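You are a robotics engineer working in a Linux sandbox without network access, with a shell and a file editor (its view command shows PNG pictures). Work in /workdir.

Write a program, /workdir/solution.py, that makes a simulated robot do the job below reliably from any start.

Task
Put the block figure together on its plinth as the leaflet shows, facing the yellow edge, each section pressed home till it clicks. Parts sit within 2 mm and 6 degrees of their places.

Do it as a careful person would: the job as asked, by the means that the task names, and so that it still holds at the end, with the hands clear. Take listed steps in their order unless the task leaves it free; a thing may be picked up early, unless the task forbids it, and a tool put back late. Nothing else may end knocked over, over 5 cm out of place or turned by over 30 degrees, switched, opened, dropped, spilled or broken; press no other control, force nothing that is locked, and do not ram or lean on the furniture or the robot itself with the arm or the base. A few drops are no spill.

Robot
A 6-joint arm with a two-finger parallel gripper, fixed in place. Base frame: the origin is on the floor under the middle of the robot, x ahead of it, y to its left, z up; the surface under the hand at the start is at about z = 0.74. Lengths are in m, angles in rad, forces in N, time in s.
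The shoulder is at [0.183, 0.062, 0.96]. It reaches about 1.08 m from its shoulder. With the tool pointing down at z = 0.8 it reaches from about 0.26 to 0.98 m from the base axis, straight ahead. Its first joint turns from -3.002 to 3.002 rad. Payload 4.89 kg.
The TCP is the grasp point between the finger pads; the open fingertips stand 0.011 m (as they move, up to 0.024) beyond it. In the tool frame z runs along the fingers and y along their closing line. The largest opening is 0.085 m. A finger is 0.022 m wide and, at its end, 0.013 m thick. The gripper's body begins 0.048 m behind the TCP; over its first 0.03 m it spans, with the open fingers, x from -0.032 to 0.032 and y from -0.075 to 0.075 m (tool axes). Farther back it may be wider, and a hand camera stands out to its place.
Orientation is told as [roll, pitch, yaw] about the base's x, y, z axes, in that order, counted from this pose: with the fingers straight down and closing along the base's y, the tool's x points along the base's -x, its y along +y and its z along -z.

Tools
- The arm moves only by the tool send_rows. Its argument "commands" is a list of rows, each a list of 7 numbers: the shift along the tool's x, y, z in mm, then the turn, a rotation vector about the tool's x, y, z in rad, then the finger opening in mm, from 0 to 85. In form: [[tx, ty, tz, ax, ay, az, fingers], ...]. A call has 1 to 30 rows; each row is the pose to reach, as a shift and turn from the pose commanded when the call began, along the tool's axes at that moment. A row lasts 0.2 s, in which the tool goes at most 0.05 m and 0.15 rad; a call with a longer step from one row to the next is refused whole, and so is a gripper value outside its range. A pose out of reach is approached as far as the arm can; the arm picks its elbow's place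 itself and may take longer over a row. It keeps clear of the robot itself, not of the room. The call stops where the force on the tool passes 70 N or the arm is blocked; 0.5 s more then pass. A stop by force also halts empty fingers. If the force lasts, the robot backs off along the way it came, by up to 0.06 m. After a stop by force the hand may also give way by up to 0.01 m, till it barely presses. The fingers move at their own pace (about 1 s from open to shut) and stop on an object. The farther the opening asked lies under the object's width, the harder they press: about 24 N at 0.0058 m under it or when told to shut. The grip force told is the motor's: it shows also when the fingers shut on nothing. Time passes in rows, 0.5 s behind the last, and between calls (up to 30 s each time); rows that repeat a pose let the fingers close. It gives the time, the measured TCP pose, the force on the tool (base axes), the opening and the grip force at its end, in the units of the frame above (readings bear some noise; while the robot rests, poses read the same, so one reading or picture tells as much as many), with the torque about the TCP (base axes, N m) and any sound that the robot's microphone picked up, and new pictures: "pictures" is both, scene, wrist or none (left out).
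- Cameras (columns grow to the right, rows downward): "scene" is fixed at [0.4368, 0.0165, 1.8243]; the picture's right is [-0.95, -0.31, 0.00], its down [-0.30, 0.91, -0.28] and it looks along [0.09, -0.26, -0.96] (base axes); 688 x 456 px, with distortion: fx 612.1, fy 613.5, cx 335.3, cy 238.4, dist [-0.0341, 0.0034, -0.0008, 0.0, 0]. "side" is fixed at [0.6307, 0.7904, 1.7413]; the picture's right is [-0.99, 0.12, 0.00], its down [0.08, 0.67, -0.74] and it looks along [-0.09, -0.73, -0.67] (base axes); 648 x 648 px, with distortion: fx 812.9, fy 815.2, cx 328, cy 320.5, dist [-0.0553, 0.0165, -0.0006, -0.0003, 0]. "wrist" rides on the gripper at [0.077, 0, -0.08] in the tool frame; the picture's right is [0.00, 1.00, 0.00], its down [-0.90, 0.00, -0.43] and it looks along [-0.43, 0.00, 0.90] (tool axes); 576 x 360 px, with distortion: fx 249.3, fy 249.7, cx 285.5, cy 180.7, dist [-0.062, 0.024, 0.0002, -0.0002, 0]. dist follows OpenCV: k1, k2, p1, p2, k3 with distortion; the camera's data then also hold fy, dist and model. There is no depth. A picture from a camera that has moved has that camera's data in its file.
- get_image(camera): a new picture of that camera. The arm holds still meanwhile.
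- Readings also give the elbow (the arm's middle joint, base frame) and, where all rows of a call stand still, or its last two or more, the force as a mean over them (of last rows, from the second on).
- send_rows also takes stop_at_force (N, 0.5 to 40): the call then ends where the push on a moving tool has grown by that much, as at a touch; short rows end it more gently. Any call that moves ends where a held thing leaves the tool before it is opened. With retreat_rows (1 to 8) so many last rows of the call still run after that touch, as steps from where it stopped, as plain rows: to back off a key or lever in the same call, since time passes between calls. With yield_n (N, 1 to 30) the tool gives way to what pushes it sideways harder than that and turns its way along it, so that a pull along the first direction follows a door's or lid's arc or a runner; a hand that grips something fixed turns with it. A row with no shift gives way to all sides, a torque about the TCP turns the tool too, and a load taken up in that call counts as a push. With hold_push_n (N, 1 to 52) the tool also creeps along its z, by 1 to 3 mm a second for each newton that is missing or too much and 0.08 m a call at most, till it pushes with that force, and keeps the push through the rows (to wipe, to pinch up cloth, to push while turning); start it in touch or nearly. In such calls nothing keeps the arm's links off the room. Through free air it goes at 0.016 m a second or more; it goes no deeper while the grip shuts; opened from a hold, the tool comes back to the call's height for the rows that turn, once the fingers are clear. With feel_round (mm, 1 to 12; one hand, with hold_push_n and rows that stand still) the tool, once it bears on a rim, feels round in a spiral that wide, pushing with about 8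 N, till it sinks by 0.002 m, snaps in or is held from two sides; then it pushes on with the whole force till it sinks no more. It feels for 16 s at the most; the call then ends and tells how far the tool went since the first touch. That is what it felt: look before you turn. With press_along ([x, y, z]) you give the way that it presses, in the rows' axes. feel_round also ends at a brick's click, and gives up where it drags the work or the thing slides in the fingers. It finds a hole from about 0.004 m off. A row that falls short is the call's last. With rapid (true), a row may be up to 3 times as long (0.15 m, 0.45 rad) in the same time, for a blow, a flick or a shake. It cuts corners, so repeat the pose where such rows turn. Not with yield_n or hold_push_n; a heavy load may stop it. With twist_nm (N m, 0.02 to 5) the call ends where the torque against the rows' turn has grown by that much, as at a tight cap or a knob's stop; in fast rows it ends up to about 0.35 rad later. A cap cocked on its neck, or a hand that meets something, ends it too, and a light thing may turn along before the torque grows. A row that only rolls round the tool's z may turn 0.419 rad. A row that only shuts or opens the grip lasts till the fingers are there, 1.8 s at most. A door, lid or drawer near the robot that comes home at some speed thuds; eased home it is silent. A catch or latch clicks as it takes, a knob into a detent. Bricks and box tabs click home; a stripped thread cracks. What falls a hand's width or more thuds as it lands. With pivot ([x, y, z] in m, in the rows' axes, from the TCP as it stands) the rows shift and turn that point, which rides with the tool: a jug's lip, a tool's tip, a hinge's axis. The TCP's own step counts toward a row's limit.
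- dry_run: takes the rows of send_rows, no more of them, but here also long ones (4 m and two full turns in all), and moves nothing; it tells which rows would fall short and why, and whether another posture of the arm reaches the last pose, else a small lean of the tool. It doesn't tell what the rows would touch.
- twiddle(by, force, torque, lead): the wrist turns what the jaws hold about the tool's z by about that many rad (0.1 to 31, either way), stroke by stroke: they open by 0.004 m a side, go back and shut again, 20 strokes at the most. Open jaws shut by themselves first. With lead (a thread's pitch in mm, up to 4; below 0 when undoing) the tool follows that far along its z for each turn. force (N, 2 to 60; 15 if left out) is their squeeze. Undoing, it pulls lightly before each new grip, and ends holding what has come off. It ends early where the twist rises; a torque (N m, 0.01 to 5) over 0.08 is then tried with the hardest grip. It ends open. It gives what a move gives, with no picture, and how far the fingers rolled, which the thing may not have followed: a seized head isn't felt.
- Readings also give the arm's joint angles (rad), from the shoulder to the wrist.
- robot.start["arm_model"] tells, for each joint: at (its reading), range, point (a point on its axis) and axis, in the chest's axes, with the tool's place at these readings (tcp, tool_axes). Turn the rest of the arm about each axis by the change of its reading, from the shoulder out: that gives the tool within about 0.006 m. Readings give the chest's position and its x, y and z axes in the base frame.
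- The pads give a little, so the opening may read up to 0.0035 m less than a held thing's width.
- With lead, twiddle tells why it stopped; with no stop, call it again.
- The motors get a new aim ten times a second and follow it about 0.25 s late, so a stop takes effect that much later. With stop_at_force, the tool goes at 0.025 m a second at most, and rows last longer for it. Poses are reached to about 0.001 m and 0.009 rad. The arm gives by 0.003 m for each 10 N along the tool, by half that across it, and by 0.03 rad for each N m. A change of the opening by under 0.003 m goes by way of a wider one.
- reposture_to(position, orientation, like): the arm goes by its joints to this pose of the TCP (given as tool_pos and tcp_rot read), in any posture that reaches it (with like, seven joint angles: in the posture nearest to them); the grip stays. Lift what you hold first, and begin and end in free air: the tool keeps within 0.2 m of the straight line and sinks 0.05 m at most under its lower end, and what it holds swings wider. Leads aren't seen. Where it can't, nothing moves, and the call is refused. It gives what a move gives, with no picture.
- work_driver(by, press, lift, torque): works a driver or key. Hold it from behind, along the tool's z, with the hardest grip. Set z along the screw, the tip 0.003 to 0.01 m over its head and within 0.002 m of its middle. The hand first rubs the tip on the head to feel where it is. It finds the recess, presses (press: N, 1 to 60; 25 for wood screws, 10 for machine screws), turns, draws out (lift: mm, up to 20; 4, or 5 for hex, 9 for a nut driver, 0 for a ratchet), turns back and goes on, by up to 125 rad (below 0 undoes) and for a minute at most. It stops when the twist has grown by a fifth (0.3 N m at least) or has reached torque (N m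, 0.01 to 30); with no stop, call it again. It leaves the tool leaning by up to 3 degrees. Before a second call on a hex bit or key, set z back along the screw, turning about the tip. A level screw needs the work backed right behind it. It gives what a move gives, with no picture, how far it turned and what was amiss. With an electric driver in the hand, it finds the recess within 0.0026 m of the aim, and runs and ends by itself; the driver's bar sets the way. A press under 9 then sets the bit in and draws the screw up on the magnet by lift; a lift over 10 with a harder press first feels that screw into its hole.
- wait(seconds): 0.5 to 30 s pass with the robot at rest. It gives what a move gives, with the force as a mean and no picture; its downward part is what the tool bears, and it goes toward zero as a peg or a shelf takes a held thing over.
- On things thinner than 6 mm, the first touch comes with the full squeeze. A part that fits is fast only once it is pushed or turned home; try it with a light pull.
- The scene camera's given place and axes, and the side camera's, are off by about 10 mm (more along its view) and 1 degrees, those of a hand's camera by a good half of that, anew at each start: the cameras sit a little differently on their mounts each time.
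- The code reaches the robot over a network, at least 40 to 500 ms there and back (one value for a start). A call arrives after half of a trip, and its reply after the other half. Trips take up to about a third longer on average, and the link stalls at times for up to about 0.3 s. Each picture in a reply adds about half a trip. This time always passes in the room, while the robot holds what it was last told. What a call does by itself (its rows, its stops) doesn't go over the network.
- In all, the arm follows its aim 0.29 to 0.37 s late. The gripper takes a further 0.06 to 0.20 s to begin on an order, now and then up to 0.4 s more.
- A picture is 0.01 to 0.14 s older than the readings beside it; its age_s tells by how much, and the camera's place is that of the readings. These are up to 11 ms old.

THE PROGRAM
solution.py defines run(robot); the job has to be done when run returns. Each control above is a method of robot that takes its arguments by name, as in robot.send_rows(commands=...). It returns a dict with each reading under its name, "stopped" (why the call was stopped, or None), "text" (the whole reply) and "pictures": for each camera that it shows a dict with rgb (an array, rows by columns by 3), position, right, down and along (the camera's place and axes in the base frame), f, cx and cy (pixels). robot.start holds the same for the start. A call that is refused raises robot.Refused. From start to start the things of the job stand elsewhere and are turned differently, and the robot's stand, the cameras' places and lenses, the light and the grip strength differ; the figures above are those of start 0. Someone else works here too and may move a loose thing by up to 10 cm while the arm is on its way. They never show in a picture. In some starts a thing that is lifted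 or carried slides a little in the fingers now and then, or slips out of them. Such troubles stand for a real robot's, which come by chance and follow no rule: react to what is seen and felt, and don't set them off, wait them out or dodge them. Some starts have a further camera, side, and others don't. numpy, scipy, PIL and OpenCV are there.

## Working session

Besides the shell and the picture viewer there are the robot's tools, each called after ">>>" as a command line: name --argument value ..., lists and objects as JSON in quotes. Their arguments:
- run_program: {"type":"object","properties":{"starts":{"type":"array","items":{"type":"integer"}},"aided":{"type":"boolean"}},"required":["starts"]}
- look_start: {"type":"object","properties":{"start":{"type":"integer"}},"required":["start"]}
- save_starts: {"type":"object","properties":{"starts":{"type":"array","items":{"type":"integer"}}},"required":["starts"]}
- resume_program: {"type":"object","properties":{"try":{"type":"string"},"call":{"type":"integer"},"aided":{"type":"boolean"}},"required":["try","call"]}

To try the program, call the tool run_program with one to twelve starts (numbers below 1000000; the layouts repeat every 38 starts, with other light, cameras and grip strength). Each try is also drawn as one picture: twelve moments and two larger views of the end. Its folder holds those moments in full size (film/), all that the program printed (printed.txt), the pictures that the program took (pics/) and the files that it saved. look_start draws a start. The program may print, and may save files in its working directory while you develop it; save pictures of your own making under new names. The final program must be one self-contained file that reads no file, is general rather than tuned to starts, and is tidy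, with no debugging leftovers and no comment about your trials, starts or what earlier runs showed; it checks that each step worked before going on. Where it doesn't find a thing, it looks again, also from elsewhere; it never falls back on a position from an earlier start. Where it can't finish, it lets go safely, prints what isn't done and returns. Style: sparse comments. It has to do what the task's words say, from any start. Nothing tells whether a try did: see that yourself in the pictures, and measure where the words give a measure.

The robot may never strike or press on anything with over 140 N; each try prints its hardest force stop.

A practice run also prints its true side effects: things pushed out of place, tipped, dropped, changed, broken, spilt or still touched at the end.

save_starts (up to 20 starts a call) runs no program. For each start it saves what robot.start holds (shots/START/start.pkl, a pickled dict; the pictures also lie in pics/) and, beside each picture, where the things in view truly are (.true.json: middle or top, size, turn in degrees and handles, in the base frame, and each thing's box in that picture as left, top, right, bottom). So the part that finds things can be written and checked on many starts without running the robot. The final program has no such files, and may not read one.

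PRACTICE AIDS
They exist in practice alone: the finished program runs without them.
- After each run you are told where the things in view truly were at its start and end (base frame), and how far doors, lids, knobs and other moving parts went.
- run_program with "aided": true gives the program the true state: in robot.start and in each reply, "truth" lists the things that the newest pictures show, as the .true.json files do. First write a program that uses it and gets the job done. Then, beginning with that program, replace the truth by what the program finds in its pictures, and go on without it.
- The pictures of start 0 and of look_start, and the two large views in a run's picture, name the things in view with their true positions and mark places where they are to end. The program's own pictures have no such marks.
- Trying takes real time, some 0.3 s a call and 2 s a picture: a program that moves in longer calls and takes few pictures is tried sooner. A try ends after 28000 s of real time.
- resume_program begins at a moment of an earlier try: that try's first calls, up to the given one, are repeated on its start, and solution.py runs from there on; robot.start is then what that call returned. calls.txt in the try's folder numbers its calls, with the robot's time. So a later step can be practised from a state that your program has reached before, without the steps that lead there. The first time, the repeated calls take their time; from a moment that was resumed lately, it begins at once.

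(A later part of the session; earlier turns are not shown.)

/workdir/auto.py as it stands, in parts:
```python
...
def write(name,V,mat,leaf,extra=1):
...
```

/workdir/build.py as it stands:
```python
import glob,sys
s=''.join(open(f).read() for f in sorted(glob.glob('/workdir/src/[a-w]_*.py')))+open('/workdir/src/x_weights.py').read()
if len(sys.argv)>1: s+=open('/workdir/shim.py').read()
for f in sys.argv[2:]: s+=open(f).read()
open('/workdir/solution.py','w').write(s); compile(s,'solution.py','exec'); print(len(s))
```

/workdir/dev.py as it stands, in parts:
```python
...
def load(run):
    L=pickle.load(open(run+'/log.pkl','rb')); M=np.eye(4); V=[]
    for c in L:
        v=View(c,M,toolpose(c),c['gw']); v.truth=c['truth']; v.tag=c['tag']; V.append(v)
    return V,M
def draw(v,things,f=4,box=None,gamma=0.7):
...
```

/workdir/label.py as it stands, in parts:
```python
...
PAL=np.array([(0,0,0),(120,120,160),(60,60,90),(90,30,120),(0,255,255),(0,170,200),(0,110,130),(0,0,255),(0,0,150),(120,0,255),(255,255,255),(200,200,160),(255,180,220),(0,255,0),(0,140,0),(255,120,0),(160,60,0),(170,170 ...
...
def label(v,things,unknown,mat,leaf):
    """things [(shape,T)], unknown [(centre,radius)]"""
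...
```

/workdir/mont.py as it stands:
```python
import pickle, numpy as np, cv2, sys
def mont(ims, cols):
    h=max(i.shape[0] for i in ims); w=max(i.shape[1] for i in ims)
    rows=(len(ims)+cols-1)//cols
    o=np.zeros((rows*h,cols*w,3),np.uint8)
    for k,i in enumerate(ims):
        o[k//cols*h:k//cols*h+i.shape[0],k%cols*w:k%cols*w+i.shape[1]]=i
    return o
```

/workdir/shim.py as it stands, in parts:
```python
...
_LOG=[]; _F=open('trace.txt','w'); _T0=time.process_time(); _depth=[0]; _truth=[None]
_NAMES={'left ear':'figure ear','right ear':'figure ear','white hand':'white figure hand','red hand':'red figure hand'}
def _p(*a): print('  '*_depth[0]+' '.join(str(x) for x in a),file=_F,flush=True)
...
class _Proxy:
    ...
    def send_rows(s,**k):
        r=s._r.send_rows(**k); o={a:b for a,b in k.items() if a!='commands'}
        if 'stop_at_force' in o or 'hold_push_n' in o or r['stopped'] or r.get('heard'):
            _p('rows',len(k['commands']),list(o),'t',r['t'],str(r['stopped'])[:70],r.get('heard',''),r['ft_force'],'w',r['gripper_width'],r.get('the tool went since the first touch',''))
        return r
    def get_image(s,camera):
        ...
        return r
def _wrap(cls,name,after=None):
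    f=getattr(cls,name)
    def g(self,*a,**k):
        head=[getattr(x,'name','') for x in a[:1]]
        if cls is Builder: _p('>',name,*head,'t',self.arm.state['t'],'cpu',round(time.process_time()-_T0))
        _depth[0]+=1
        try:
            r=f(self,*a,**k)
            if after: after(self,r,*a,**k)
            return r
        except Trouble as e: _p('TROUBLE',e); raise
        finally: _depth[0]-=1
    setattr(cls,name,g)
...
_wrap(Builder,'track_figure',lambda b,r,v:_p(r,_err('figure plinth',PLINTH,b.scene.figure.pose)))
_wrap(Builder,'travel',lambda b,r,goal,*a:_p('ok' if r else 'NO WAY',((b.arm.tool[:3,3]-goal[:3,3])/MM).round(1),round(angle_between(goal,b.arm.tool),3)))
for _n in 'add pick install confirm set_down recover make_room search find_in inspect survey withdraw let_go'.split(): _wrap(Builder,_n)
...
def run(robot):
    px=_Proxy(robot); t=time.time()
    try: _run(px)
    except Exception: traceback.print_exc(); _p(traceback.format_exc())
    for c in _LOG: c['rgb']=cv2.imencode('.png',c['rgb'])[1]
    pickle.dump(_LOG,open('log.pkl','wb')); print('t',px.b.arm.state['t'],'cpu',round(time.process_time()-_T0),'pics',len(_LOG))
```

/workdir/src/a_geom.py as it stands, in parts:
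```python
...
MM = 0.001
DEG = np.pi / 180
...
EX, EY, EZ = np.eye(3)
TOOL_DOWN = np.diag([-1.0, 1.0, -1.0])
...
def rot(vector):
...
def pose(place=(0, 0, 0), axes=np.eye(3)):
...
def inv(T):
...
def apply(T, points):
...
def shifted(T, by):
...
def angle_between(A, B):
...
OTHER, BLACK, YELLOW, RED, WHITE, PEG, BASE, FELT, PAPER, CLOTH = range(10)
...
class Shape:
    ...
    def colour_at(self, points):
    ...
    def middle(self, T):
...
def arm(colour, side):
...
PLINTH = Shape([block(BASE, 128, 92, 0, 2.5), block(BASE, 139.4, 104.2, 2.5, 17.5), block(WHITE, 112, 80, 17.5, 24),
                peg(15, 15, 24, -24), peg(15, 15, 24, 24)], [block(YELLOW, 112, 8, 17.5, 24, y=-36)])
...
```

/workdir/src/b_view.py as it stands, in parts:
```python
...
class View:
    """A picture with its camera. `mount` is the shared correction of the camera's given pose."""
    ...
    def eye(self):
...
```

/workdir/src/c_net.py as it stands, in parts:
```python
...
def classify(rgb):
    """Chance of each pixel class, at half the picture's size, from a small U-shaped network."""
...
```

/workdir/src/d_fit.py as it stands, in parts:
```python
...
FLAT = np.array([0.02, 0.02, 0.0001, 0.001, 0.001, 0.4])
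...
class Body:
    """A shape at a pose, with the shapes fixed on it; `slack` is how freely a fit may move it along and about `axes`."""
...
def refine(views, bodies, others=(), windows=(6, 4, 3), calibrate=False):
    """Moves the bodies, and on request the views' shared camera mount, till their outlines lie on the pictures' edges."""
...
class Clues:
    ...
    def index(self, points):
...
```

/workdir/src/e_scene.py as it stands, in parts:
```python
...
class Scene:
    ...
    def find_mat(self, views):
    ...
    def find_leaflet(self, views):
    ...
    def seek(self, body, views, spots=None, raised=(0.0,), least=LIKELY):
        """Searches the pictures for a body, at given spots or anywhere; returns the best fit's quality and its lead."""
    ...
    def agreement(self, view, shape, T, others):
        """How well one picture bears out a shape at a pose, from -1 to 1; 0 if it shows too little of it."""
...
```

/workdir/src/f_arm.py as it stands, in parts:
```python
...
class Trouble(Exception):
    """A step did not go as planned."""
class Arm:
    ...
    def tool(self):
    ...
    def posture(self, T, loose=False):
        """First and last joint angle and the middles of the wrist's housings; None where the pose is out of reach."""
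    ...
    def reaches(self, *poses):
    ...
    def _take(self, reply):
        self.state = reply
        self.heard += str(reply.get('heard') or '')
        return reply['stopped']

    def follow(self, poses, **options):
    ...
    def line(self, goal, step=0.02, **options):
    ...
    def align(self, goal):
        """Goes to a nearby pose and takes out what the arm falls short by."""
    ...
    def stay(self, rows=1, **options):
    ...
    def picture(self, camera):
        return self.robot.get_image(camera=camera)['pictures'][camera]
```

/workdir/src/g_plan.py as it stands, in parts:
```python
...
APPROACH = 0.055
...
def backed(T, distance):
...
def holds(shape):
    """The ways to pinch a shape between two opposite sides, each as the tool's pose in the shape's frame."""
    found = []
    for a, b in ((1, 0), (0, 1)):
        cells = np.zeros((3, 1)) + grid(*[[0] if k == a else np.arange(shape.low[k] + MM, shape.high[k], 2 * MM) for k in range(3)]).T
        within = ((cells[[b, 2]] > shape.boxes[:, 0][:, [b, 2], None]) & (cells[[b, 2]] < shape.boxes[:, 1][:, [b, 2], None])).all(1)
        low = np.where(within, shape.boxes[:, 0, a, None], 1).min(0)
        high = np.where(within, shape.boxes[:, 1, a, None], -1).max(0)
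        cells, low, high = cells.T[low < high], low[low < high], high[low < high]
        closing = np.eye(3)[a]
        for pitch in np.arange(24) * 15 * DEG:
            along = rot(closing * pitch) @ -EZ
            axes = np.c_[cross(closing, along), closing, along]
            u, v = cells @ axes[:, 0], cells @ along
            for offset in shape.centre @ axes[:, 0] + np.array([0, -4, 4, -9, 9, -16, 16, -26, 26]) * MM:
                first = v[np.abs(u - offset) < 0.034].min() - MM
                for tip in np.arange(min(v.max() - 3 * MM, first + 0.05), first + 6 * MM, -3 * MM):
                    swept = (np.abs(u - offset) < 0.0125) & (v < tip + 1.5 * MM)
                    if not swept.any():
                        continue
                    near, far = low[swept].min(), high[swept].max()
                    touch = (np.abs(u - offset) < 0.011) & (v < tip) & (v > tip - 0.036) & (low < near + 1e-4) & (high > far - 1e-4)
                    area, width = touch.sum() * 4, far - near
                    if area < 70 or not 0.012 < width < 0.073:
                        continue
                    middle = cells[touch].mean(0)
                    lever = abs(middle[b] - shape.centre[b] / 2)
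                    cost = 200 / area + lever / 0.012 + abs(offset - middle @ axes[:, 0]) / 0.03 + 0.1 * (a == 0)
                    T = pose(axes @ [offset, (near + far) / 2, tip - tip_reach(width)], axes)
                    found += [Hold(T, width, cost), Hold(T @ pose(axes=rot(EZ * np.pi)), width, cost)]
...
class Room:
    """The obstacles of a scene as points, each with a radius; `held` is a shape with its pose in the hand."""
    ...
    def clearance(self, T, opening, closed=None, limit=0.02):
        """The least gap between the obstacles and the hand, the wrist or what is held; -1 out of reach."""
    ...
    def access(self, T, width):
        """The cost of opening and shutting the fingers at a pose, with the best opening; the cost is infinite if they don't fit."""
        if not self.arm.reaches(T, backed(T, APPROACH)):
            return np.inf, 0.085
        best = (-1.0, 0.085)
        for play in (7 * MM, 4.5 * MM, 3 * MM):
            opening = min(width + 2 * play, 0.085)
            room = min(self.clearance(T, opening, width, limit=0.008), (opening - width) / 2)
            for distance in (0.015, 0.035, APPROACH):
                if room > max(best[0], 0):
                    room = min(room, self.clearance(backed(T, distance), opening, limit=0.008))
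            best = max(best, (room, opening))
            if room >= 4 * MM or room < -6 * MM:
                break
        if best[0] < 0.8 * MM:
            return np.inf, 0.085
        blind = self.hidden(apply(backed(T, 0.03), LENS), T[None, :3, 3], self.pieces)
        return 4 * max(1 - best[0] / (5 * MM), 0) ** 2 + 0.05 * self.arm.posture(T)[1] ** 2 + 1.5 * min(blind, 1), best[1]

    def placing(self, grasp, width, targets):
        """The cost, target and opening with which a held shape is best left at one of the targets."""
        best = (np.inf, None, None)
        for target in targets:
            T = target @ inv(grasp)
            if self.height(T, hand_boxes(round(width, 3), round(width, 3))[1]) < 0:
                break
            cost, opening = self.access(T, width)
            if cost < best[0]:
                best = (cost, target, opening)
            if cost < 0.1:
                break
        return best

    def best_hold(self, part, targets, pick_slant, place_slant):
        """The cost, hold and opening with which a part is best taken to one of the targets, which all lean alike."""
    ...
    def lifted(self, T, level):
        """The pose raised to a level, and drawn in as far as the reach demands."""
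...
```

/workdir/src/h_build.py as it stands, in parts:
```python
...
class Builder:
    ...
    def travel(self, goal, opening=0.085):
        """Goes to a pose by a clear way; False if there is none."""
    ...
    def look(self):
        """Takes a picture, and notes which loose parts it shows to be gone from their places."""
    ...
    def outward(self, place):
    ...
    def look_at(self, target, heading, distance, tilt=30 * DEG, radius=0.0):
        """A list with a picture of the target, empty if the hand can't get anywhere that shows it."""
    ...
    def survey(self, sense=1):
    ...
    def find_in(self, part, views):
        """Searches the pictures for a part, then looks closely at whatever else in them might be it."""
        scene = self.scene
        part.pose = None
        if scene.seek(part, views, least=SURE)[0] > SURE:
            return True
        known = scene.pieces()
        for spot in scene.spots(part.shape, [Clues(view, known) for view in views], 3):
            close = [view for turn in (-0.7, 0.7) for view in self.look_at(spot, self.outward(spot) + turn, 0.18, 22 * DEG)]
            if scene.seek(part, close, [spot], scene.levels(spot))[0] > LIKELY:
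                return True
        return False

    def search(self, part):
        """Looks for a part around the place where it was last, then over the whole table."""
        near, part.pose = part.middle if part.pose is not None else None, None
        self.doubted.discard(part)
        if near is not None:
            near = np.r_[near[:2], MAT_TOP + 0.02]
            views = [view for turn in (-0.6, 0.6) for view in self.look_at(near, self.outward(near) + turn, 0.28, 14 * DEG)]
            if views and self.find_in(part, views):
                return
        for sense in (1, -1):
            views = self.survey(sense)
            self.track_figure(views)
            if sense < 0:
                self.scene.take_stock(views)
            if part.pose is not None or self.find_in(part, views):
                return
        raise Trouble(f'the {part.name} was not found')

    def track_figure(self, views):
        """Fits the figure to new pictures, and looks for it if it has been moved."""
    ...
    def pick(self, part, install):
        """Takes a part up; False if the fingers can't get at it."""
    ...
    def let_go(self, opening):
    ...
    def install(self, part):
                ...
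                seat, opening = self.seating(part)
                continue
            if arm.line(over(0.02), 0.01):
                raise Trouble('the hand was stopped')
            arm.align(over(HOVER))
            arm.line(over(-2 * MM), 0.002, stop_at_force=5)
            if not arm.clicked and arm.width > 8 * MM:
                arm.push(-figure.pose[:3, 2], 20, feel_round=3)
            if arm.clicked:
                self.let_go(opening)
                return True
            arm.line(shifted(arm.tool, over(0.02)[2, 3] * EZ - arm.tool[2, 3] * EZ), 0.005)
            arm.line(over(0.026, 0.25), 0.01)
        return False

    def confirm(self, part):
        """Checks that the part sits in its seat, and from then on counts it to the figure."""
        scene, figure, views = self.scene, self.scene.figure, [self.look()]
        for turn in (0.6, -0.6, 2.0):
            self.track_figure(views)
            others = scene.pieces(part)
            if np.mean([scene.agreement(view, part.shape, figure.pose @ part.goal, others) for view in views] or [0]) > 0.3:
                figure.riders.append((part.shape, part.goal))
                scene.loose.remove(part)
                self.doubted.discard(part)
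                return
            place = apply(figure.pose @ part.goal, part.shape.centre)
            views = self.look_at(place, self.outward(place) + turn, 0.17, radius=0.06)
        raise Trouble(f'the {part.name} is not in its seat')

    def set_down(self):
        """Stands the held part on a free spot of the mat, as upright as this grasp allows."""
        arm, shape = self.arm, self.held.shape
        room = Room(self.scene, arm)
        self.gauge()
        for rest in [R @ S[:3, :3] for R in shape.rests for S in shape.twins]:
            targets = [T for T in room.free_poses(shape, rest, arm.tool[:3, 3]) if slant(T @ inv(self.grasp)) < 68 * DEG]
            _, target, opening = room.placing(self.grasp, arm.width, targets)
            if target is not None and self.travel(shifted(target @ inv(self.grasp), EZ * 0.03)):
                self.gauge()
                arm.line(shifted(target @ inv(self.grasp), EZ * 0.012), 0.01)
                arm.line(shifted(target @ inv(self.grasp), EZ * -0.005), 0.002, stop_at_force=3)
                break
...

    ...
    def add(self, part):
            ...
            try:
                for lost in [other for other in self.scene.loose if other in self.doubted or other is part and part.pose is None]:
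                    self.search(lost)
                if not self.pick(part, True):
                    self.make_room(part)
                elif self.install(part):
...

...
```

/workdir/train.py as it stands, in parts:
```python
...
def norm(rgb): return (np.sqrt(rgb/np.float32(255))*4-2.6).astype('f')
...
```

```bash
cd /workdir && grep -v "^ *> travel" runs/009*/trace.txt | cut -c1-190 | head -250
```

```text
> explore t 0.0 cpu 0
  ['stopped', 'text', 'taken', 'truth', 'pictures']
  > survey t 0.0 cpu 1
      ok [2.4 0.6 1.6] 0.003
    ['stopped', 'text', 'taken', 'truth', 'pictures']
    pic 0
      ok [-3.9 -1.  -1.9] 0.004
    pic 1
      ok [-1.3 -2.8  1.7] 0.005
    pic 2
      ok [ 2.4  3.2 -2.8] 0.007
    pic 3
      ok [-2.5 -2.   3.2] 0.004
    pic 4
      ok [1.7 5.8 1.5] 0.004
    pic 5
      ok [-3.7 -1.3  1.8] 0.007
    pic 6
      ok [ 4.6 -0.7 -5.1] 0.006
    pic 7
    seek figure [0.64 0.12] free !!err [ 2.8  0.3 -8.6] yaw 0.7 tilt 1.3/0
    ok [-0.8 -3.9  4.2] 0.007
  pic 8
    ok [ 1.   2.  -2.4] 0.007
  pic 9
    ok [-0.9 -0.3  0.1] 0.003
  pic 10
    seek figure [0.76 0.2 ] flat err [-0.6 -1.4 -0.3] yaw -0.0 tilt 0.0/0
    seek chest section [0.68 0.14] free 
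    seek brow section [0.63 0.03] free 
    seek belly section [0.61 0.61] free 
    seek hip section [0.67 0.1 ] free 
    seek snout section [0.54 0.15] free 
    seek white-booted leg [0.54 0.17] free 
    seek red-booted leg [0.58 0.14] free 
    seek white-sleeved arm [0. 0.] free 
    seek red-sleeved arm [0. 0.] free 
    seek neck section [0.69 0.69] flat err [ 0.2 -0.9 -0.2] yaw -0.0 tilt 0.0/0
    seek little crown [0.7 0.7] flat err [-0.3 -2.  -0. ] yaw 0.2 tilt 0.0/0
    seek white hand [0.61 0.1 ] free 
    seek red hand [0.53 0.11] free 
    seek left ear [0.24 0.06] free 
    seek right ear [0.24 0.06] free 
    seek chest section [0.68 0.14] flat err [-0.8 -1.1 -0.3] yaw -0.1 tilt 0.0/0
    seek brow section [0.63 0.03] flat err [ 0.4 -1.9 -0.2] yaw 0.5 tilt 0.0/0
    seek belly section [0.61 0.61] free !!err [-0.2 -2.1  0.1] yaw -0.5 tilt 5.1/0
    seek hip section [0.67 0.1 ] flat err [-0.7 -1.5 -0.2] yaw 0.8 tilt 0.0/0
    seek snout section [0.54 0.19] flat err [ 0.1 -1.6 -0.2] yaw -0.5 tilt 0.0/0
    seek white-booted leg [0.54 0.17] flat err [-0.4 -2.  -0.2] yaw 0.1 tilt 0.0/0
    seek red-booted leg [0.58 0.14] flat err [ 0.2 -1.8 -0.2] yaw 0.6 tilt 0.0/0
    seek white-sleeved arm [0.43 0.06] free 
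    seek red-sleeved arm [0.3 0.3] free 
    seek white hand [0.61 0.1 ] free !!err [-1.5 -0.2 -1.2] yaw 3.1 tilt 7.8/0
    seek red hand [0.53 0.11] free !!err [ 1.3 -0.3  9.1] yaw -0.8 tilt 2.0/0
    seek left ear [0.6 0.6] flat err [-0.4 -1.5 -0. ] yaw 0.2 tilt 0.0/0
    seek right ear [0.58 0.58] flat err [-0.7 -2.1 -0. ] yaw -0.0 tilt 0.0/0
  > find_in white-sleeved arm t 33.9 cpu 52
      seek white-sleeved arm [0.43 0.06] free 
      ok [-0.4 -1.1  2.3] 0.009
    pic 11
      ok [-0.2  2.1 -1.3] 0.008
    pic 12
      seek white-sleeved arm [0.4 0. ] free 
      ok [-1.4 -0.8  0.3] 0.004
    pic 13
      ok [ 2.3 -0.6 -2. ] 0.005
    pic 14
      seek white-sleeved arm [0. 0.] free 
  > find_in red-sleeved arm t 78.2 cpu 58
      seek red-sleeved arm [0.3 0.3] free 
      ok [ 0.5  0.2 -0.2] 0.007
    pic 15
      ok [0. 1. 0.] 0.003
    pic 16
      seek red-sleeved arm [0.56 0.27] free !!err [-0.8 -2.6 -0.8] yaw -1.4 tilt 5.6/0
  mount [-5.6  2.7 -8.7] [0.13 0.17 0.09] cloth 6167
  chest section True err [-0.7 -1.4 -0.3] yaw -0.1 tilt 0.0/0
  brow section True err [ 0.4 -2.1 -0.2] yaw 0.3 tilt 0.0/0
  belly section True !!err [-0.2 -2.3  0.3] yaw -0.7 tilt 5.4/0
  hip section True err [-0.8 -1.6 -0.2] yaw 0.7 tilt 0.0/0
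  snout section True err [ 0.2 -1.7 -0.3] yaw -0.2 tilt 0.0/0
  white-booted leg True err [-0.1 -1.4 -0.2] yaw 0.1 tilt 0.0/0
  red-booted leg True err [-0.1 -1.8 -0.2] yaw 0.9 tilt 0.0/0
  white-sleeved arm False 
  red-sleeved arm True !!err [-0.8 -2.6 -0.8] yaw -1.4 tilt 5.6/0
  neck section True err [ 0.2 -1.  -0.2] yaw -0.1 tilt 0.0/0
  little crown True err [-0.6 -2.1 -0. ] yaw -0.3 tilt 0.0/0
  white hand True !!err [-0.2  0.4 -2.2] yaw 2.5 tilt 6.7/0
  red hand True !!err [2.  0.4 9.1] yaw -1.3 tilt 4.8/0
  left ear True err [-0.2 -1.4 -0. ] yaw 0.2 tilt 0.0/0
  right ear True err [-0.8 -2.1 -0.1] yaw 0.1 tilt 0.0/0
> add white-booted leg t 86.4 cpu 61
  > pick white-booted leg t 86.4 cpu 61
    > inspect white-booted leg t 86.4 cpu 61
        ok [-1.1  2.7 -2.8] 0.005
      pic 17
        seek white-booted leg [0.38 0.09] free !!err [ 1.2 -0.  -3.9] yaw 1.3 tilt 5.1/0
        ok [ 0.4 -2.8  2.3] 0.004
      pic 18
        seek white-booted leg [0.46 0.13] flat err [ 0.1 -1.3 -0.2] yaw 1.0 tilt 0.0/0
        ok [0.4 1.  0.1] 0.006
      pic 19
        seek white-booted leg [0.53 0.16] flat err [ 0.  -1.  -0.2] yaw 0.1 tilt 0.0/0
        ok [0.7 0.  1.3] 0.004
      pic 20
        seek white-booted leg [0.56 0.56] flat err [-0.1 -1.1 -0.2] yaw 0.3 tilt 0.0/0
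    > choose_hold white-booted leg t 105.9 cpu 64
      hold [ 0.  0. 36.] [ 0.  0. -1.] cam [1. 0. 0.] w 32 open 46 slant 0 cost 0.45
      ok [-1.  -0.7 -1.4] 0.004
    pic 21
    judge [0.62 0.76]
      align [0.1 0.6 0. ] 0.01 t 114.6
    rows 13 ['stop_at_force'] t 118.2 None  [0.0, 0.8, 0.0] w 0.0463 
  > install white-booted leg t 121.6 cpu 66
      ok [ 0.8  0.5 -0.1] 0.004
    > gauge t 126.7 cpu 66
      pic 22
      judge [0.48 0.61]
      judge [0.46 0.65]
      grasp [ 0.7  0.  39.3] err [ 0.6  0.2 -1.5] yaw -0.1 tilt 1.7/0
    > track_figure  t 126.7 cpu 66
      judge [0.76 0.95]
      True err [-0.6 -1.8 -0.2] yaw -0.3 tilt 0.0/0
      align [-0.4 -0.   0.3] 0.008 t 132.7
    rows 9 ['stop_at_force'] t 134.8 stopped in row 6: the force on the tool changed by as much as was aske  [0.4, 0.0, 0.6] w 0.0318 
    rows 5 ['hold_push_n', 'press_along', 'feel_round'] t 140.5 stopped in row 5: it sank and bears again, or is held from two sides;  snap [0.2, -1.0, 1.2] w 0.0318 [0.0001, 0.0028, -0.0114
    > let_go  t 140.5 cpu 66
  > confirm white-booted leg t 144.1 cpu 66
    pic 23
    > track_figure  t 144.1 cpu 67
      judge [0.77 1.  ]
      True err [-1.1 -1.8 -0.2] yaw -0.2 tilt 0.0/0
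    agreement 0.44 []
> add red-booted leg t 144.1 cpu 67
  > pick red-booted leg t 144.1 cpu 67
    > inspect red-booted leg t 144.1 cpu 67
        ok [-3.1 -0.6 -2.1] 0.002
      pic 24
      agreement -1.0 ['red-booted leg']
        seek red-booted leg [-0.54 -0.54] flat !!err [67.9 14.2 -0.2] yaw 10.9 tilt 0.0/0
      TROUBLE the red-booted leg is not where it was
    TROUBLE the red-booted leg is not where it was
  > recover t 148.0 cpu 67
  > search red-booted leg t 148.0 cpu 67
      ok [-0.5  0.9  0.8] 0.006
    pic 25
      ok [2.8 0.5 0.6] 0.006
    pic 26
    > find_in red-booted leg t 153.7 cpu 68
        seek red-booted leg [0.62 0.62] flat 
        ok [ 0.7  0.3 -0. ] 0.002
      pic 27
        ok [-0.8 -0.6 -0.2] 0.002
      pic 28
        seek red-booted leg [0.6 0.6] flat err [-0.5 -1.1 -0.2] yaw 0.3 tilt 0.0/0
  > pick red-booted leg t 160.5 cpu 69
    > inspect red-booted leg t 160.5 cpu 69
        ok [0.6 0.3 0.4] 0.005
      pic 29
        seek red-booted leg [0.58 0.04] flat err [-0.1 -1.  -0.2] yaw 0.0 tilt 0.0/0
        ok [-0.5  0.5  0.1] 0.006
      pic 30
        seek red-booted leg [0.66 0.11] flat err [-0.4 -1.2 -0.2] yaw 0.3 tilt 0.0/0
        ok [-0.2 -0.3  1.1] 0.007
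      pic 31
        seek red-booted leg [0.66 0.66] flat err [-0.2 -1.2 -0.2] yaw 0.3 tilt 0.0/0
        ok [ 0.2  1.3 -1. ] 0.006
      pic 32
        seek red-booted leg [0.66 0.66] flat err [-0.2 -1.3 -0.2] yaw 0.0 tilt 0.0/0
    > choose_hold red-booted leg t 180.1 cpu 73
      hold [ 0.  0. 36.] [ 0.  0. -1.] cam [1. 0. 0.] w 32 open 46 slant 0 cost 0.45
      ok [ 0.2 -0.8 -0.4] 0.002
    pic 33
    judge [0.71 0.77]
      align [0.2 0.2 0.2] 0.003 t 187.0
    rows 13 ['stop_at_force'] t 190.6 None  [-0.2, 0.2, -0.4] w 0.0464 
  > install red-booted leg t 194.0 cpu 75
      ok [ 1.  -1.3  0.8] 0.005
    > gauge t 198.4 cpu 75
      pic 34
      judge [0.55 0.62]
      judge [0.53 0.65]
      grasp [ 1.7 -0.  36.7] err [-0.1 -0.6 -0.9] yaw -0.1 tilt 0.5/0
    > track_figure  t 198.4 cpu 75
      judge [0.66 0.4 ]
      True err [-0.9 -1.7 -0.2] yaw -0.1 tilt 0.0/0
      align [-0.4 -0.5 -0.8] 0.006 t 204.5
    rows 8 ['stop_at_force'] t 206.5 stopped in row 6: the force on the tool changed by as much as was aske  [0.4, 0.3, 0.1] w 0.032 
    rows 5 ['hold_push_n', 'press_along', 'feel_round'] t 211.8 stopped in row 5: it sank and bears again, or is held from two sides;  snap [0.6, -0.8, -0.9] w 0.032 [0.0014, 0.0021, -0.0094
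    > let_go  t 211.8 cpu 76
  > confirm red-booted leg t 215.4 cpu 76
    pic 35
    > track_figure  t 215.4 cpu 76
      judge [0.52 0.64]
      True err [-0.9 -1.4 -0.2] yaw 0.0 tilt 0.0/0
    agreement 0.53 []
> add hip section t 215.4 cpu 76
  > pick hip section t 215.4 cpu 76
    > inspect hip section t 215.4 cpu 76
        ok [ 1.7 -1.1  0.4] 0.006
      pic 36
        seek hip section [0.71 0.11] flat err [-0.  -1.2 -0.2] yaw 0.7 tilt 0.0/0
    > choose_hold hip section t 221.2 cpu 77
      hold [ 0.  0. 42.] [ 0.  0. -1.] cam [ 0. -1.  0.] w 31 open 45 slant 0 cost 1.35
      ok [ 0.5 -1.9 -0.1] 0.007
    pic 37
    judge [0.75 1.09]
      align [ 0.2  0.6 -0.1] 0.005 t 233.0
    rows 13 ['stop_at_force'] t 236.6 None  [0.4, 0.6, 0.3] w 0.0453 
  > install hip section t 240.0 cpu 78
      ok [-1.9  0.7  1. ] 0.006
    > gauge t 244.8 cpu 79
      pic 38
      judge [0.55 0.67]
      judge [0.54 0.67]
      grasp [-2.8 -0.1 45. ] err [ 0.8 -0.3 -0.7] yaw 0.1 tilt 0.8/0
    > track_figure  t 244.8 cpu 79
      judge [0.52 0.51]
      True err [-0.4 -1.7 -0.2] yaw -0.1 tilt 0.0/0
      align [-0.4  0.  -0.3] 0.009 t 250.6
    rows 8 ['stop_at_force'] t 252.6 stopped in row 6: the force on the tool changed by as much as was aske  [-0.1, 0.5, -0.5] w 0.0312 
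    rows 5 ['hold_push_n', 'press_along', 'feel_round'] t 256.4 stopped in row 5: it sank and bears again, or is held from two sides;  snap [0.2, 1.1, 0.8] w 0.0312 [0.0, 0.0012, -0.0101]
    > let_go  t 256.4 cpu 79
  > confirm hip section t 259.9 cpu 79
    pic 39
    > track_figure  t 259.9 cpu 79
      judge [0.46 0.52]
        ok [ 0.9 -3.5 -0.4] 0.005
      pic 40
        seek figure [0.29 0.29] flat err [-0.4 -1.7 -0.2] yaw -0.1 tilt 0.0/0
        seek figure [0. 0.] flat err [-0.4 -1.7 -0.2] yaw -0.1 tilt 0.0/0
        ok [-0.6  2.4  1.8] 0.004
      pic 41
        seek figure [0.18 0.18] flat err [-0.4 -1.7 -0.2] yaw -0.1 tilt 0.0/0
        seek figure [0. 0.] flat err [-0.4 -1.7 -0.2] yaw -0.1 tilt 0.0/0
        ok [-0.1  1.1  0.9] 0.001
      pic 42
        seek figure [0.34 0.34] flat err [-0.4 -1.7 -0.2] yaw -0.1 tilt 0.0/0
        seek figure [0. 0.] flat err [-0.4 -1.7 -0.2] yaw -0.1 tilt 0.0/0
      TROUBLE the figure was not found
    TROUBLE the figure was not found
  > recover t 270.6 cpu 83
  > pick hip section t 270.6 cpu 83
    > inspect hip section t 270.6 cpu 83
        ok [-3.3 -1.1 -2. ] 0.004
      pic 43
        seek hip section [0.7 0.7] free err [-0.9 -0.9  1.9] yaw -0.9 tilt 1.0/0
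        ok [2.9 0.7 2.2] 0.003
      pic 44
        seek hip section [0.7 0.7] free err [-0.1 -1.   0.7] yaw -0.7 tilt 0.9/0
```

```bash
cd /workdir && grep -v "^ *> travel" runs/009*/trace.txt | cut -c1-200 | grep -n -B32 -A8 "stopped on its way" | head -70; python3 - <<'E'
import re
p='/workdir/dev.py'; s=open(p).read()
s=s.replace("    for c in L:\n","    for c in L:\n        if c['rgb'].ndim<3: c['rgb']=cv2.imdecode(c['rgb'],1)\n").replace("v.tag=c['tag'];","v.tag=c['tag']; v.c=c; v.belief=c.get('belief',[]);")
open(p,'w').write(s)
E
export OPENBLAS_NUM_THREADS=1; python3 - <<'E'
from dev import *
V,M=load('runs/009_start36'); ims=[]
for i in (3,9,17,22,38,39):
    v=V[i]; import label
    ims.append(np.hstack([v.rgb[...,::-1],cv2.resize(label.PAL[classify(v.rgb).argmax(-1)],None,fx=2,fy=2,interpolation=0)]))
cv2.imwrite('v/a.png',cv2.resize(mont(ims,2),None,fx=.8,fy=.8,interpolation=cv2.INTER_AREA))
for v in V[:14]: print(((inv(v.tool)@v.given)[:3,3]*1000).round(1),v.c['age_s'])
print(V[0].c.keys())
E
```

```text
325-      grasp [-3.9  0.1 15.7] err [-1.5 -0.4 -0.5] yaw -0.5 tilt 1.1/1
326-    > track_figure  t 336.2 cpu 91
327-      judge [0.72 0.3 ]
328-      True err [-0.6 -0.5 -0.2] yaw -0.1 tilt 0.0/0
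329-      align [-0.1 -0.2  0.1] 0.003 t 340.9
330-    rows 9 ['stop_at_force'] t 343.8 stopped in row 9: the force on the tool changed by as much as was aske  [-0.6, -0.3, 0.6] w 0.0481 
331-    rows 5 ['hold_push_n', 'press_along', 'feel_round'] t 346.4 stopped in row 5: it sank and bears again, or is held from two sides;  snap [-0.3, 0.1, 0.1] w 0.0481 [-0.0002, 0.0, -0.0016]
332-    > let_go  t 346.4 cpu 91
333-  > confirm hip section t 349.9 cpu 91
334-    pic 59
335-    > track_figure  t 349.9 cpu 92
336-      judge [0.53 0.49]
337-      True err [-0.4 -0.7 -0.2] yaw 0.5 tilt 0.0/0
338-    agreement 0.79 []
339-> add belly section t 349.9 cpu 92
340-  > pick belly section t 349.9 cpu 92
341-    > inspect belly section t 349.9 cpu 92
342-        ok [-0.8 -0.2 -2.3] 0.005
343-      pic 60
344-        seek belly section [0.66 0.66] flat err [-0.9 -1.2 -0.2] yaw -0.2 tilt 0.0/0
345-        ok [ 1.1 -0.2 -0.7] 0.006
346-      pic 61
347-        seek belly section [0.68 0.68] flat err [-0.4 -1.3 -0.2] yaw 0.1 tilt 0.0/0
348-    > choose_hold belly section t 357.0 cpu 93
349-      hold [ 0.  0. 25.] [ 0.  0. -1.] cam [-1.  0.  0.] w 48 open 62 slant 0 cost 0.77
350-      ok [-0.2 -0.   1.6] 0.01
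351-    pic 62
352-    judge [0.75 1.  ]
353-      align [ 0.1 -0.1  0.4] 0.007 t 364.7
354-    rows 13 ['stop_at_force'] t 368.3 None  [-0.2, 0.1, -0.7] w 0.0623 
355-  > install belly section t 372.3 cpu 94
356-      rows 25 ['rapid'] t 375.2 stopped in row 9: the held thing left the tool; the commanded pose is   [0.4, -0.5, -0.1] w 0.0002 
357:      TROUBLE the hand was stopped on its way
358:    TROUBLE the hand was stopped on its way
359-  > recover t 375.2 cpu 94
360-  > search belly section t 375.2 cpu 94
361-      ok [0.6 2.  0. ] 0.004
362-    pic 63
363-      ok [-0.3 -0.1 -0.2] 0.004
364-    pic 64
365-    > find_in belly section t 380.5 cpu 95
366-        seek belly section [0.41 0.05] flat 
[ 76.3  -1.7 -79.7] 0.031
[ 77.7  -1.1 -79.5] 0.043
[ 76.4  -1.3 -79.8] 0.038
[ 75.6  -0.4 -80.2] 0.034
[ 76.3  -0.7 -80. ] 0.041
[ 75.5  -0.1 -80.3] 0.024
[ 74.9   0.8 -79.5] 0.053
[ 75.8  -0.4 -79.9] 0.046
[ 75.7   0.8 -79.7] 0.038
[ 76.2  -1.2 -79.6] 0.033
[ 77.9  -0.7 -80.2] 0.034
[ 75.6  -0.  -79.7] 0.032
[ 76.6  -1.2 -79.9] 0.053
[ 75.3  -0.8 -79.8] 0.046
dict_keys(['position', 'right', 'down', 'along', 'f', 'cx', 'cy', 'fy', 'dist', 'model', 'age_s', 'rgb', 'tag', 'tool_pos', 'tcp_rot', 'gw', 'truth', 'mount', 'held', 'grasp', 'belief', 'done', 'mat', 'leaflet', 'prev'])
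```

View /workdir/v/a.png

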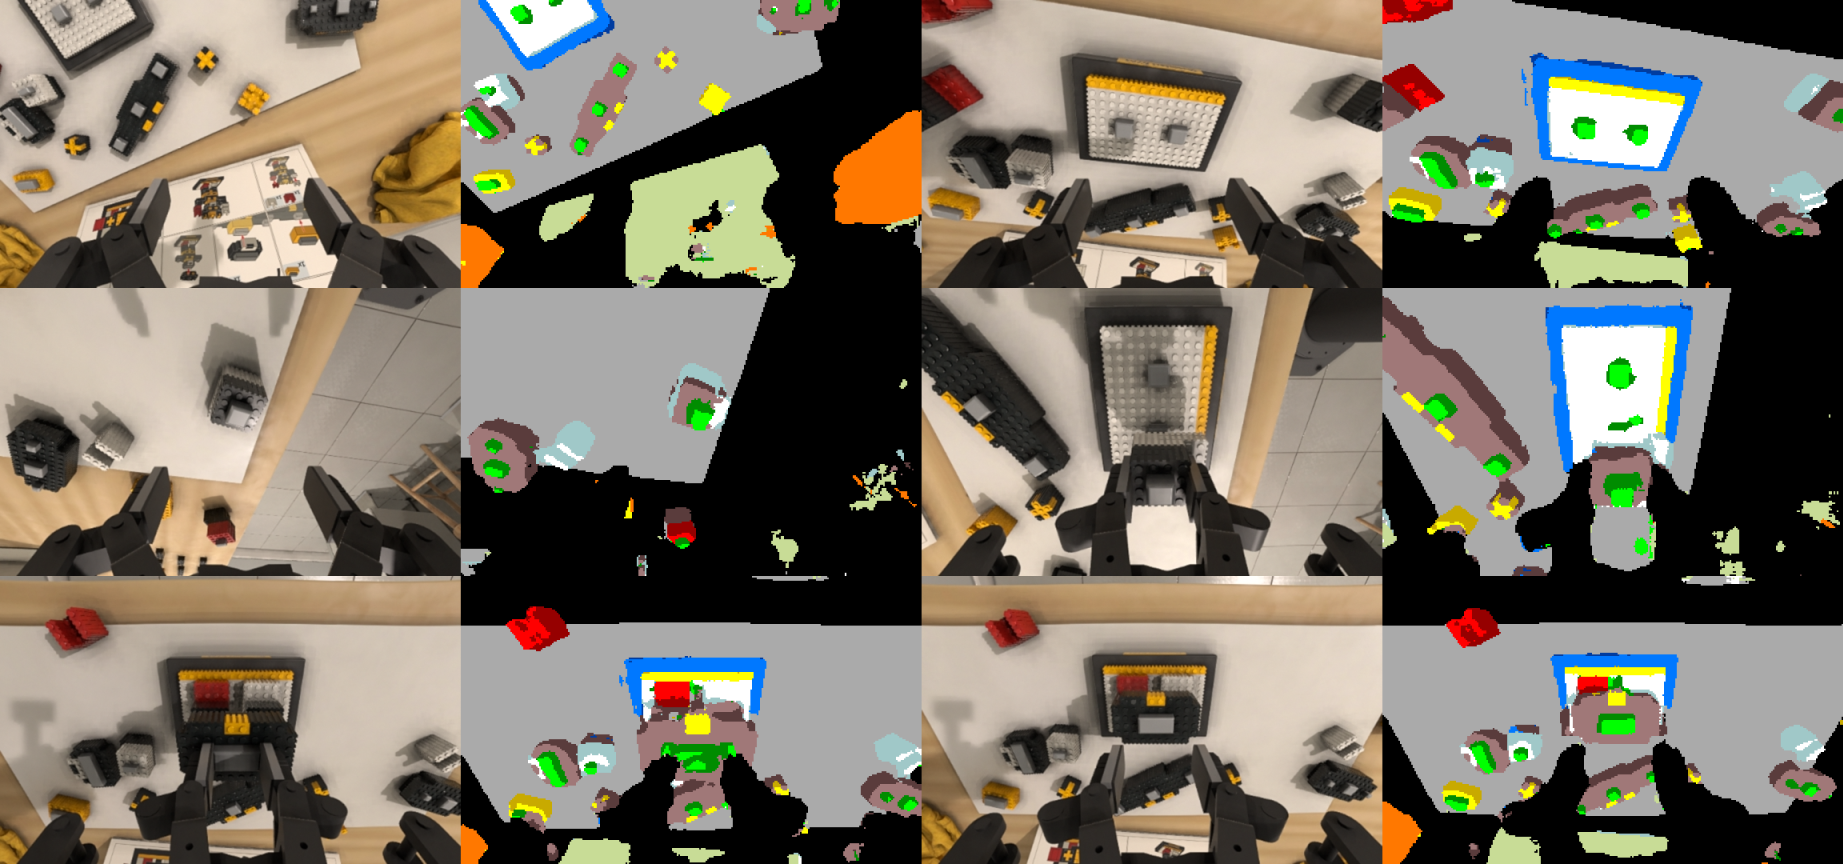

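```bash
cd /workdir && export OPENBLAS_NUM_THREADS=1; grep -v "^ *> travel" runs/009*/trace.txt | cut -c1-200 | sed -n 366,400p; tail -2 tr2.log; python3 - <<'E'
from dev import *
import label
L=pickle.load(open('runs/009_start36/log.pkl','rb')); pickle.dump(L[:84],open('runs/009_start36/log.pkl','wb'))
V,M=load('runs/009_start36'); ims=[]
print([x for x in V[64].truth if 'belly' in x['name'] or 'brow' in x['name']])
for i in (62,63,65,66):
    v=V[i]
    ims.append(np.hstack([v.rgb[...,::-1],cv2.resize(label.PAL[classify(v.rgb).argmax(-1)],None,fx=2,fy=2,interpolation=0)]))
cv2.imwrite('v/a.png',cv2.resize(mont(ims,2),None,fx=.8,fy=.8,interpolation=cv2.INTER_AREA))
E
```

```text
        seek belly section [0.41 0.05] flat 
        ok [2.5 0.2 0.8] 0.004
      pic 65
        ok [-1.9 -0.7 -0.2] 0.005
      pic 66
        seek belly section [0.42 0.42] flat 
    > survey  t 387.1 cpu 96
        ok [-3.1  1.3  0.4] 0.003
      pic 67
        ok [ 1.7 -3.9  0.3] 0.005
      pic 68
        ok [-0.5  1.9 -1.1] 0.006
      pic 69
        ok [ 4.   0.1 -0.3] 0.006
      pic 70
        ok [ 0.2 -1.4 -2.2] 0.004
      pic 71
        ok [1.7 5.3 2.3] 0.003
      pic 72
        ok [-5.9 -1.6  1.7] 0.004
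      pic 73
        ok [ 1.8 -1.2 -1.6] 0.008
      pic 74
    > track_figure  t 411.4 cpu 99
      judge [0.57 2.16]
      True err [-1.  -1.1 -0.2] yaw 0.2 tilt 0.0/0
    > find_in belly section t 411.4 cpu 100
        seek belly section [0.46 0.46] flat 
        ok [-1.8  0.1 -0.3] 0.009
      pic 75
        ok [ 2.8 -0.2  0.3] 0.003
      pic 76
        seek belly section [0.41 0.41] flat 
    > survey  t 420.8 cpu 102
        ok [-0.3 -0.8  0.3] 0.006
12722 1815 0.1858
13468 1950 0.1776
[{'name': 'belly section', 'centre': [0.916, -0.185, 0.754], 'size': [0.08, 0.048, 0.028], 'yaw': 9.0, 'tilt': 180, 'foot_top_z': [0.74, 0.767]}, {'name': 'brow section', 'centre': [0.848, -0.256, 0.765], 'size': [0.096, 0.048, 0.034], 'yaw': 7.0, 'tilt': 0, 'foot_top_z': [0.748, 0.781]}]
```

View /workdir/v/a.png

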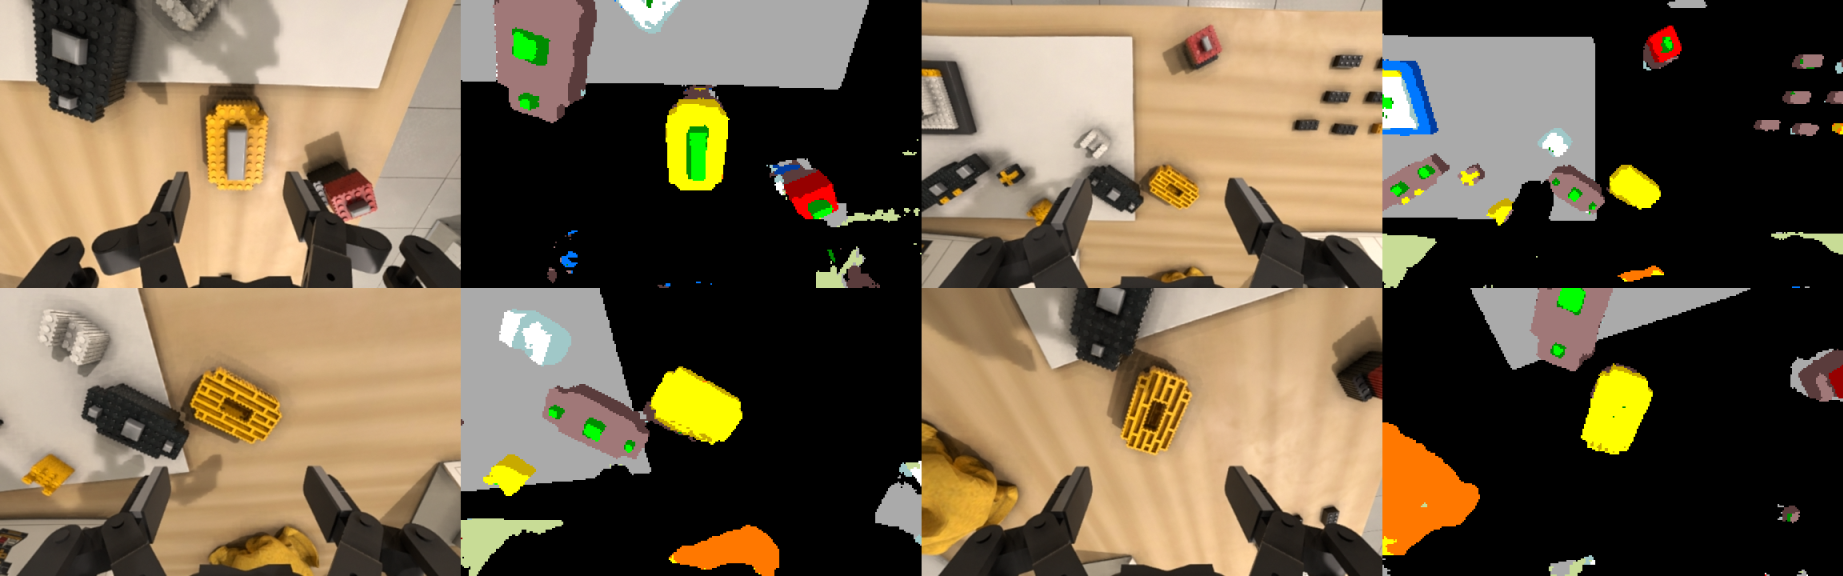

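```bash
cd /workdir && python3 - <<'E'
def sub(p,a,b,n=1):
    s=open(p).read(); assert s.count(a)>=1,(p,a); open(p,'w').write(s.replace(a,b))
sub('src/f_arm.py',"""        return self.robot.get_image(camera=camera)['pictures'][camera]""","""        self.stay(pictures=camera)
        return self.state['pictures'][camera]""")
sub('src/g_plan.py',"""        cells, low, high = cells.T[low < high], low[low < high], high[low < high]
""","""        cells, low, high = cells.T[low < high], low[low < high], high[low < high]
        firm = shape.colour_at(cells + np.outer(low + MM, np.eye(3)[a])) != PEG
""")
sub('src/g_plan.py',"touch = (np.abs(u - offset) < 0.011) &","touch = firm & (np.abs(u - offset) < 0.011) &")
sub('src/g_plan.py',"0.05 * self.arm.posture(T)[1] ** 2","0.02 * self.arm.posture(T)[1] ** 2")
sub('src/g_plan.py',"            if cost < 0.1:","            if cost < 0.06:")
p='src/h_build.py'; s=open(p).read()
a=s.index('    def confirm('); b=s.index('    def set_down(')
s=s[:a]+'''    def confirm(self, part):
        """Checks in pictures that a part that has clicked is still in its seat."""
        scene, figure, views = self.scene, self.scene.figure, [self.look()]
        for turn in (0.6, -0.6, None):
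            self.track_figure(views)
            *below, top = figure.pieces
            if sum(scene.agreement(view, *top, below) for view in views) > 0.15:
                return
            if turn is not None:
                views = self.look_at(top[0].middle(top[1]), self.outward(figure.middle) + turn, 0.17, radius=0.06)
        figure.riders.pop()
        scene.loose.append(part)
        self.doubted.add(part)
        raise Trouble(f'the {part.name} is not in its seat')

'''+s[b:]
s=s.replace('''            if arm.clicked:
                self.let_go(opening)
''','''            if arm.clicked:
                figure.riders.append((part.shape, part.goal))
                self.scene.loose.remove(part)
                self.let_go(opening)
''')
s=s.replace('''                for lost in [other for other in self.scene.loose if other in self.doubted or other is part and part.pose is None]:
                    self.search(lost)
                if not self.pick(part, True):
''','''                if part not in self.scene.loose:
                    return self.confirm(part)
                for other in [other for other in self.scene.loose if other in self.doubted]:
                    self.search(other)
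                if part.pose is None and not self.search(part):
                    break
                if not self.pick(part, True):
''')
s=s.replace('''            if views and self.find_in(part, views):
                return
''','''            if views and self.find_in(part, views):
                return True
''').replace('''            if part.pose is not None or self.find_in(part, views):
                return
        raise Trouble(f'the {part.name} was not found')
''','''            if part.pose is not None or self.find_in(part, views):
                return True
        print(f'The {part.name} was not found.')
        return False
''')
s=s.replace('''        if scene.seek(part, views, least=SURE)[0] > SURE:
            return True
''','''        if scene.seek(part, views, least=SURE)[0] > SURE:
            return True
''')
open(p,'w').write(s)
s=open('shim.py').read()
a=s.index("        return r\n    def get_image"); b=s.index("def _wrap(")
s=s[:a]+'''        if r['t']>_CAP: raise KeyboardInterrupt('cap')
        b=s.b
        if k.get('pictures'): _truth[0]=r.get('truth')
        if k.get('pictures')=='wrist':
            c=dict(r['pictures']['wrist']); st=r; tool=pose(r['tool_pos'],Rotation.from_euler('xyz',r['tcp_rot']).as_matrix()@TOOL_DOWN)
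            c['rgb']=cv2.imencode('.png',c['rgb'])[1]
            c.update(tag=sys._getframe(4).f_code.co_name,tool_pos=st['tool_pos'],tcp_rot=st['tcp_rot'],gw=st['gripper_width'],truth=r.get('truth'),mount=b.mount.copy(),held=b.held and b.held.name,grasp=b.grasp,
                     belief=[(p.name,tool@b.grasp if p is b.held else p.pose) for p in b.scene.loose]+[('figure plinth',b.scene.figure.pose)],done=len(b.scene.figure.riders),mat=b.scene.mat.pose,leaflet=b.scene.leaflet.pose)
            _LOG.append(c); _p('pic',len(_LOG)-1,'settled',((np.array(r['tool_pos'])-b.arm.state['tool_pos'])/MM).round(1))
        return r
_CAP=1300
'''+s[b:]
s=s.replace("    for c in _LOG: c['rgb']=cv2.imencode('.png',c['rgb'])[1]\n","").replace("except Exception: traceback.print_exc(); _p(traceback.format_exc())","except KeyboardInterrupt: print('CAP')\n    except Exception: traceback.print_exc(); _p(traceback.format_exc())")
s=s.replace("""_wrap(Builder,'travel',lambda b,r,goal,*a:_p('ok' if r else 'NO WAY',((b.arm.tool[:3,3]-goal[:3,3])/MM).round(1),round(angle_between(goal,b.arm.tool),3)))""","""_travel=Builder.travel
def _tr(b,goal,*a):
    r=_travel(b,goal,*a)
    if not r: _p('NO WAY',goal[:3,3].round(3))
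    return r
Builder.travel=_tr""")
s=s.replace("o={a:b for a,b in k.items() if a!='commands'}","o={a:b for a,b in k.items() if a!='commands' and b}")
open('shim.py','w').write(s)
E
cat > lax.py <<'E'
SURE,LIKELY=.52,.36
Scene.seek.__closure__  # wrapped
for _c in Scene.seek.__closure__:
    if getattr(_c.cell_contents,'__name__','')=='seek': _c.cell_contents.__defaults__=(None,(0.0,),LIKELY)
E
cat > scramble.py <<'E'
def _true(part):
    c=[x for x in _truth[0] if x['name']==_NAMES.get(part.name,part.name)]
    return c[0 if part.name!='right ear' else -1] if c else None
def _run(robot):
    b=Builder(robot); arm,sc=b.arm,b.scene; rng=np.random.default_rng(int(abs(robot.start['pictures']['wrist']['position'][1]*1e5)))
    ov=View(arm.picture('scene'),np.eye(4)); sc.find_mat([ov]); sc.find_leaflet([ov]); up=[]
    def tp(x,s):
        R=rot(EZ*x['yaw']*DEG); return pose(np.array(x['centre'])-R@s.centre,R)
    sc.figure.pose=tp([x for x in _truth[0] if x['name']=='figure plinth'][0],PLINTH)
    refine([ov],[Body(PLINTH,sc.figure.pose,FLAT*1e-3)]+[Body(p.shape,tp(_true(p),p.shape),FLAT*1e-3) for p in sc.loose if _true(p) and _true(p)['tilt']==0],windows=(12,8,5,3),calibrate=True)
    sc.find_mat([ov]); refine([ov],[sc.mat],windows=(8,5,3)); sc.find_leaflet([ov])
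    def sync():
        for p in sc.loose:
            x=_true(p)
            if x: p.pose=tp(x,p.shape); p.x=x
    sync(); order=[sc.loose[i] for i in rng.permutation(15)]; n=0
    for p in order:
        if p.pose is None or p.x['tilt']>1 or n>=12: continue
        try:
            room=Room(sc,arm,but=p); _,hold,op=room.best_hold(p,[p.pose],.6,.6)
            if hold is None or not b.travel(backed(p.pose@hold.pose,APPROACH),op): continue
            grip=p.pose@hold.pose; arm.align(backed(grip,.03)); arm.line(grip,.005,stop_at_force=8); arm.grip(0)
            if arm.width<.008: b.let_go(op); continue
            b.held,b.grasp,p.pose=p,inv(arm.tool)@p.pose,None; arm.line(shifted(arm.tool,EZ*.03),.02)
            if rng.random()<.5: b.look()
            room=Room(sc,arm,held=(p.shape,b.grasp))
            for _ in range(60):
                spot=apply(sc.mat.pose,np.array([rng.uniform(-.3,.3),rng.uniform(-.06,.12),rng.uniform(.09,.14)+p.shape.radius*.5]))
                T=pose(spot,rot(EZ*(b.outward(spot)+rng.normal()*.5))@rot(-EY*rng.uniform(1.2,1.9))@TOOL_DOWN@rot(EZ*rng.choice([0,0,0,1.2,-1.2])))
                if arm.reaches(T) and room.clearance(T,.085)>.012 and b.travel(T): break
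            b.look(); arm.grip(.085); b.held=None; n+=1
            arm.line(Room(sc,arm).lifted(arm.tool,.98),.04)
            b.look_at(spot*[1,1,0]+[0,0,.77],b.outward(spot)+rng.normal()*.6,rng.uniform(.2,.28),.3); sync()
        except (Trouble,robot.Refused) as e:
            _p('scramble',e); b.held=None; arm.grip(.085); arm.line(Room(sc,arm).lifted(arm.tool,.98),.04)
    b.survey(int(rng.choice([-1,1]))); sync(); todo=[p for p in sc.loose if p.pose is not None and p.x['tilt']>3 and p.x['centre'][2]>.7]
    while todo:
        p=min(todo,key=lambda p:np.linalg.norm(p.middle-arm.tool[:3,3])); todo.remove(p); h=b.outward(p.middle)+rng.normal()*.5
        for turn in (-.9,.9): b.look_at(p.middle,h+turn,.15+p.shape.radius*.8,rng.uniform(.4,.7),p.shape.radius)
    print([(p.name[:9],p.x['tilt']) for p in sc.loose if p.pose is not None])
E
python3 build.py dev lax.py; tail -1 tr2.log; sleep 560; tail -1 tr2.log
```

```text
137697
14325 2085 0.1788
18063 2625 0.1541
```

```bash
cd /workdir && sleep 45; tail -1 tr2.log; while pgrep -f train.py >/dev/null; do sleep 3; done; export OPENBLAS_NUM_THREADS=1; python3 pack.py net2.npy; python3 build.py dev lax.py
```

```text
done 18572
54622
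137146
```

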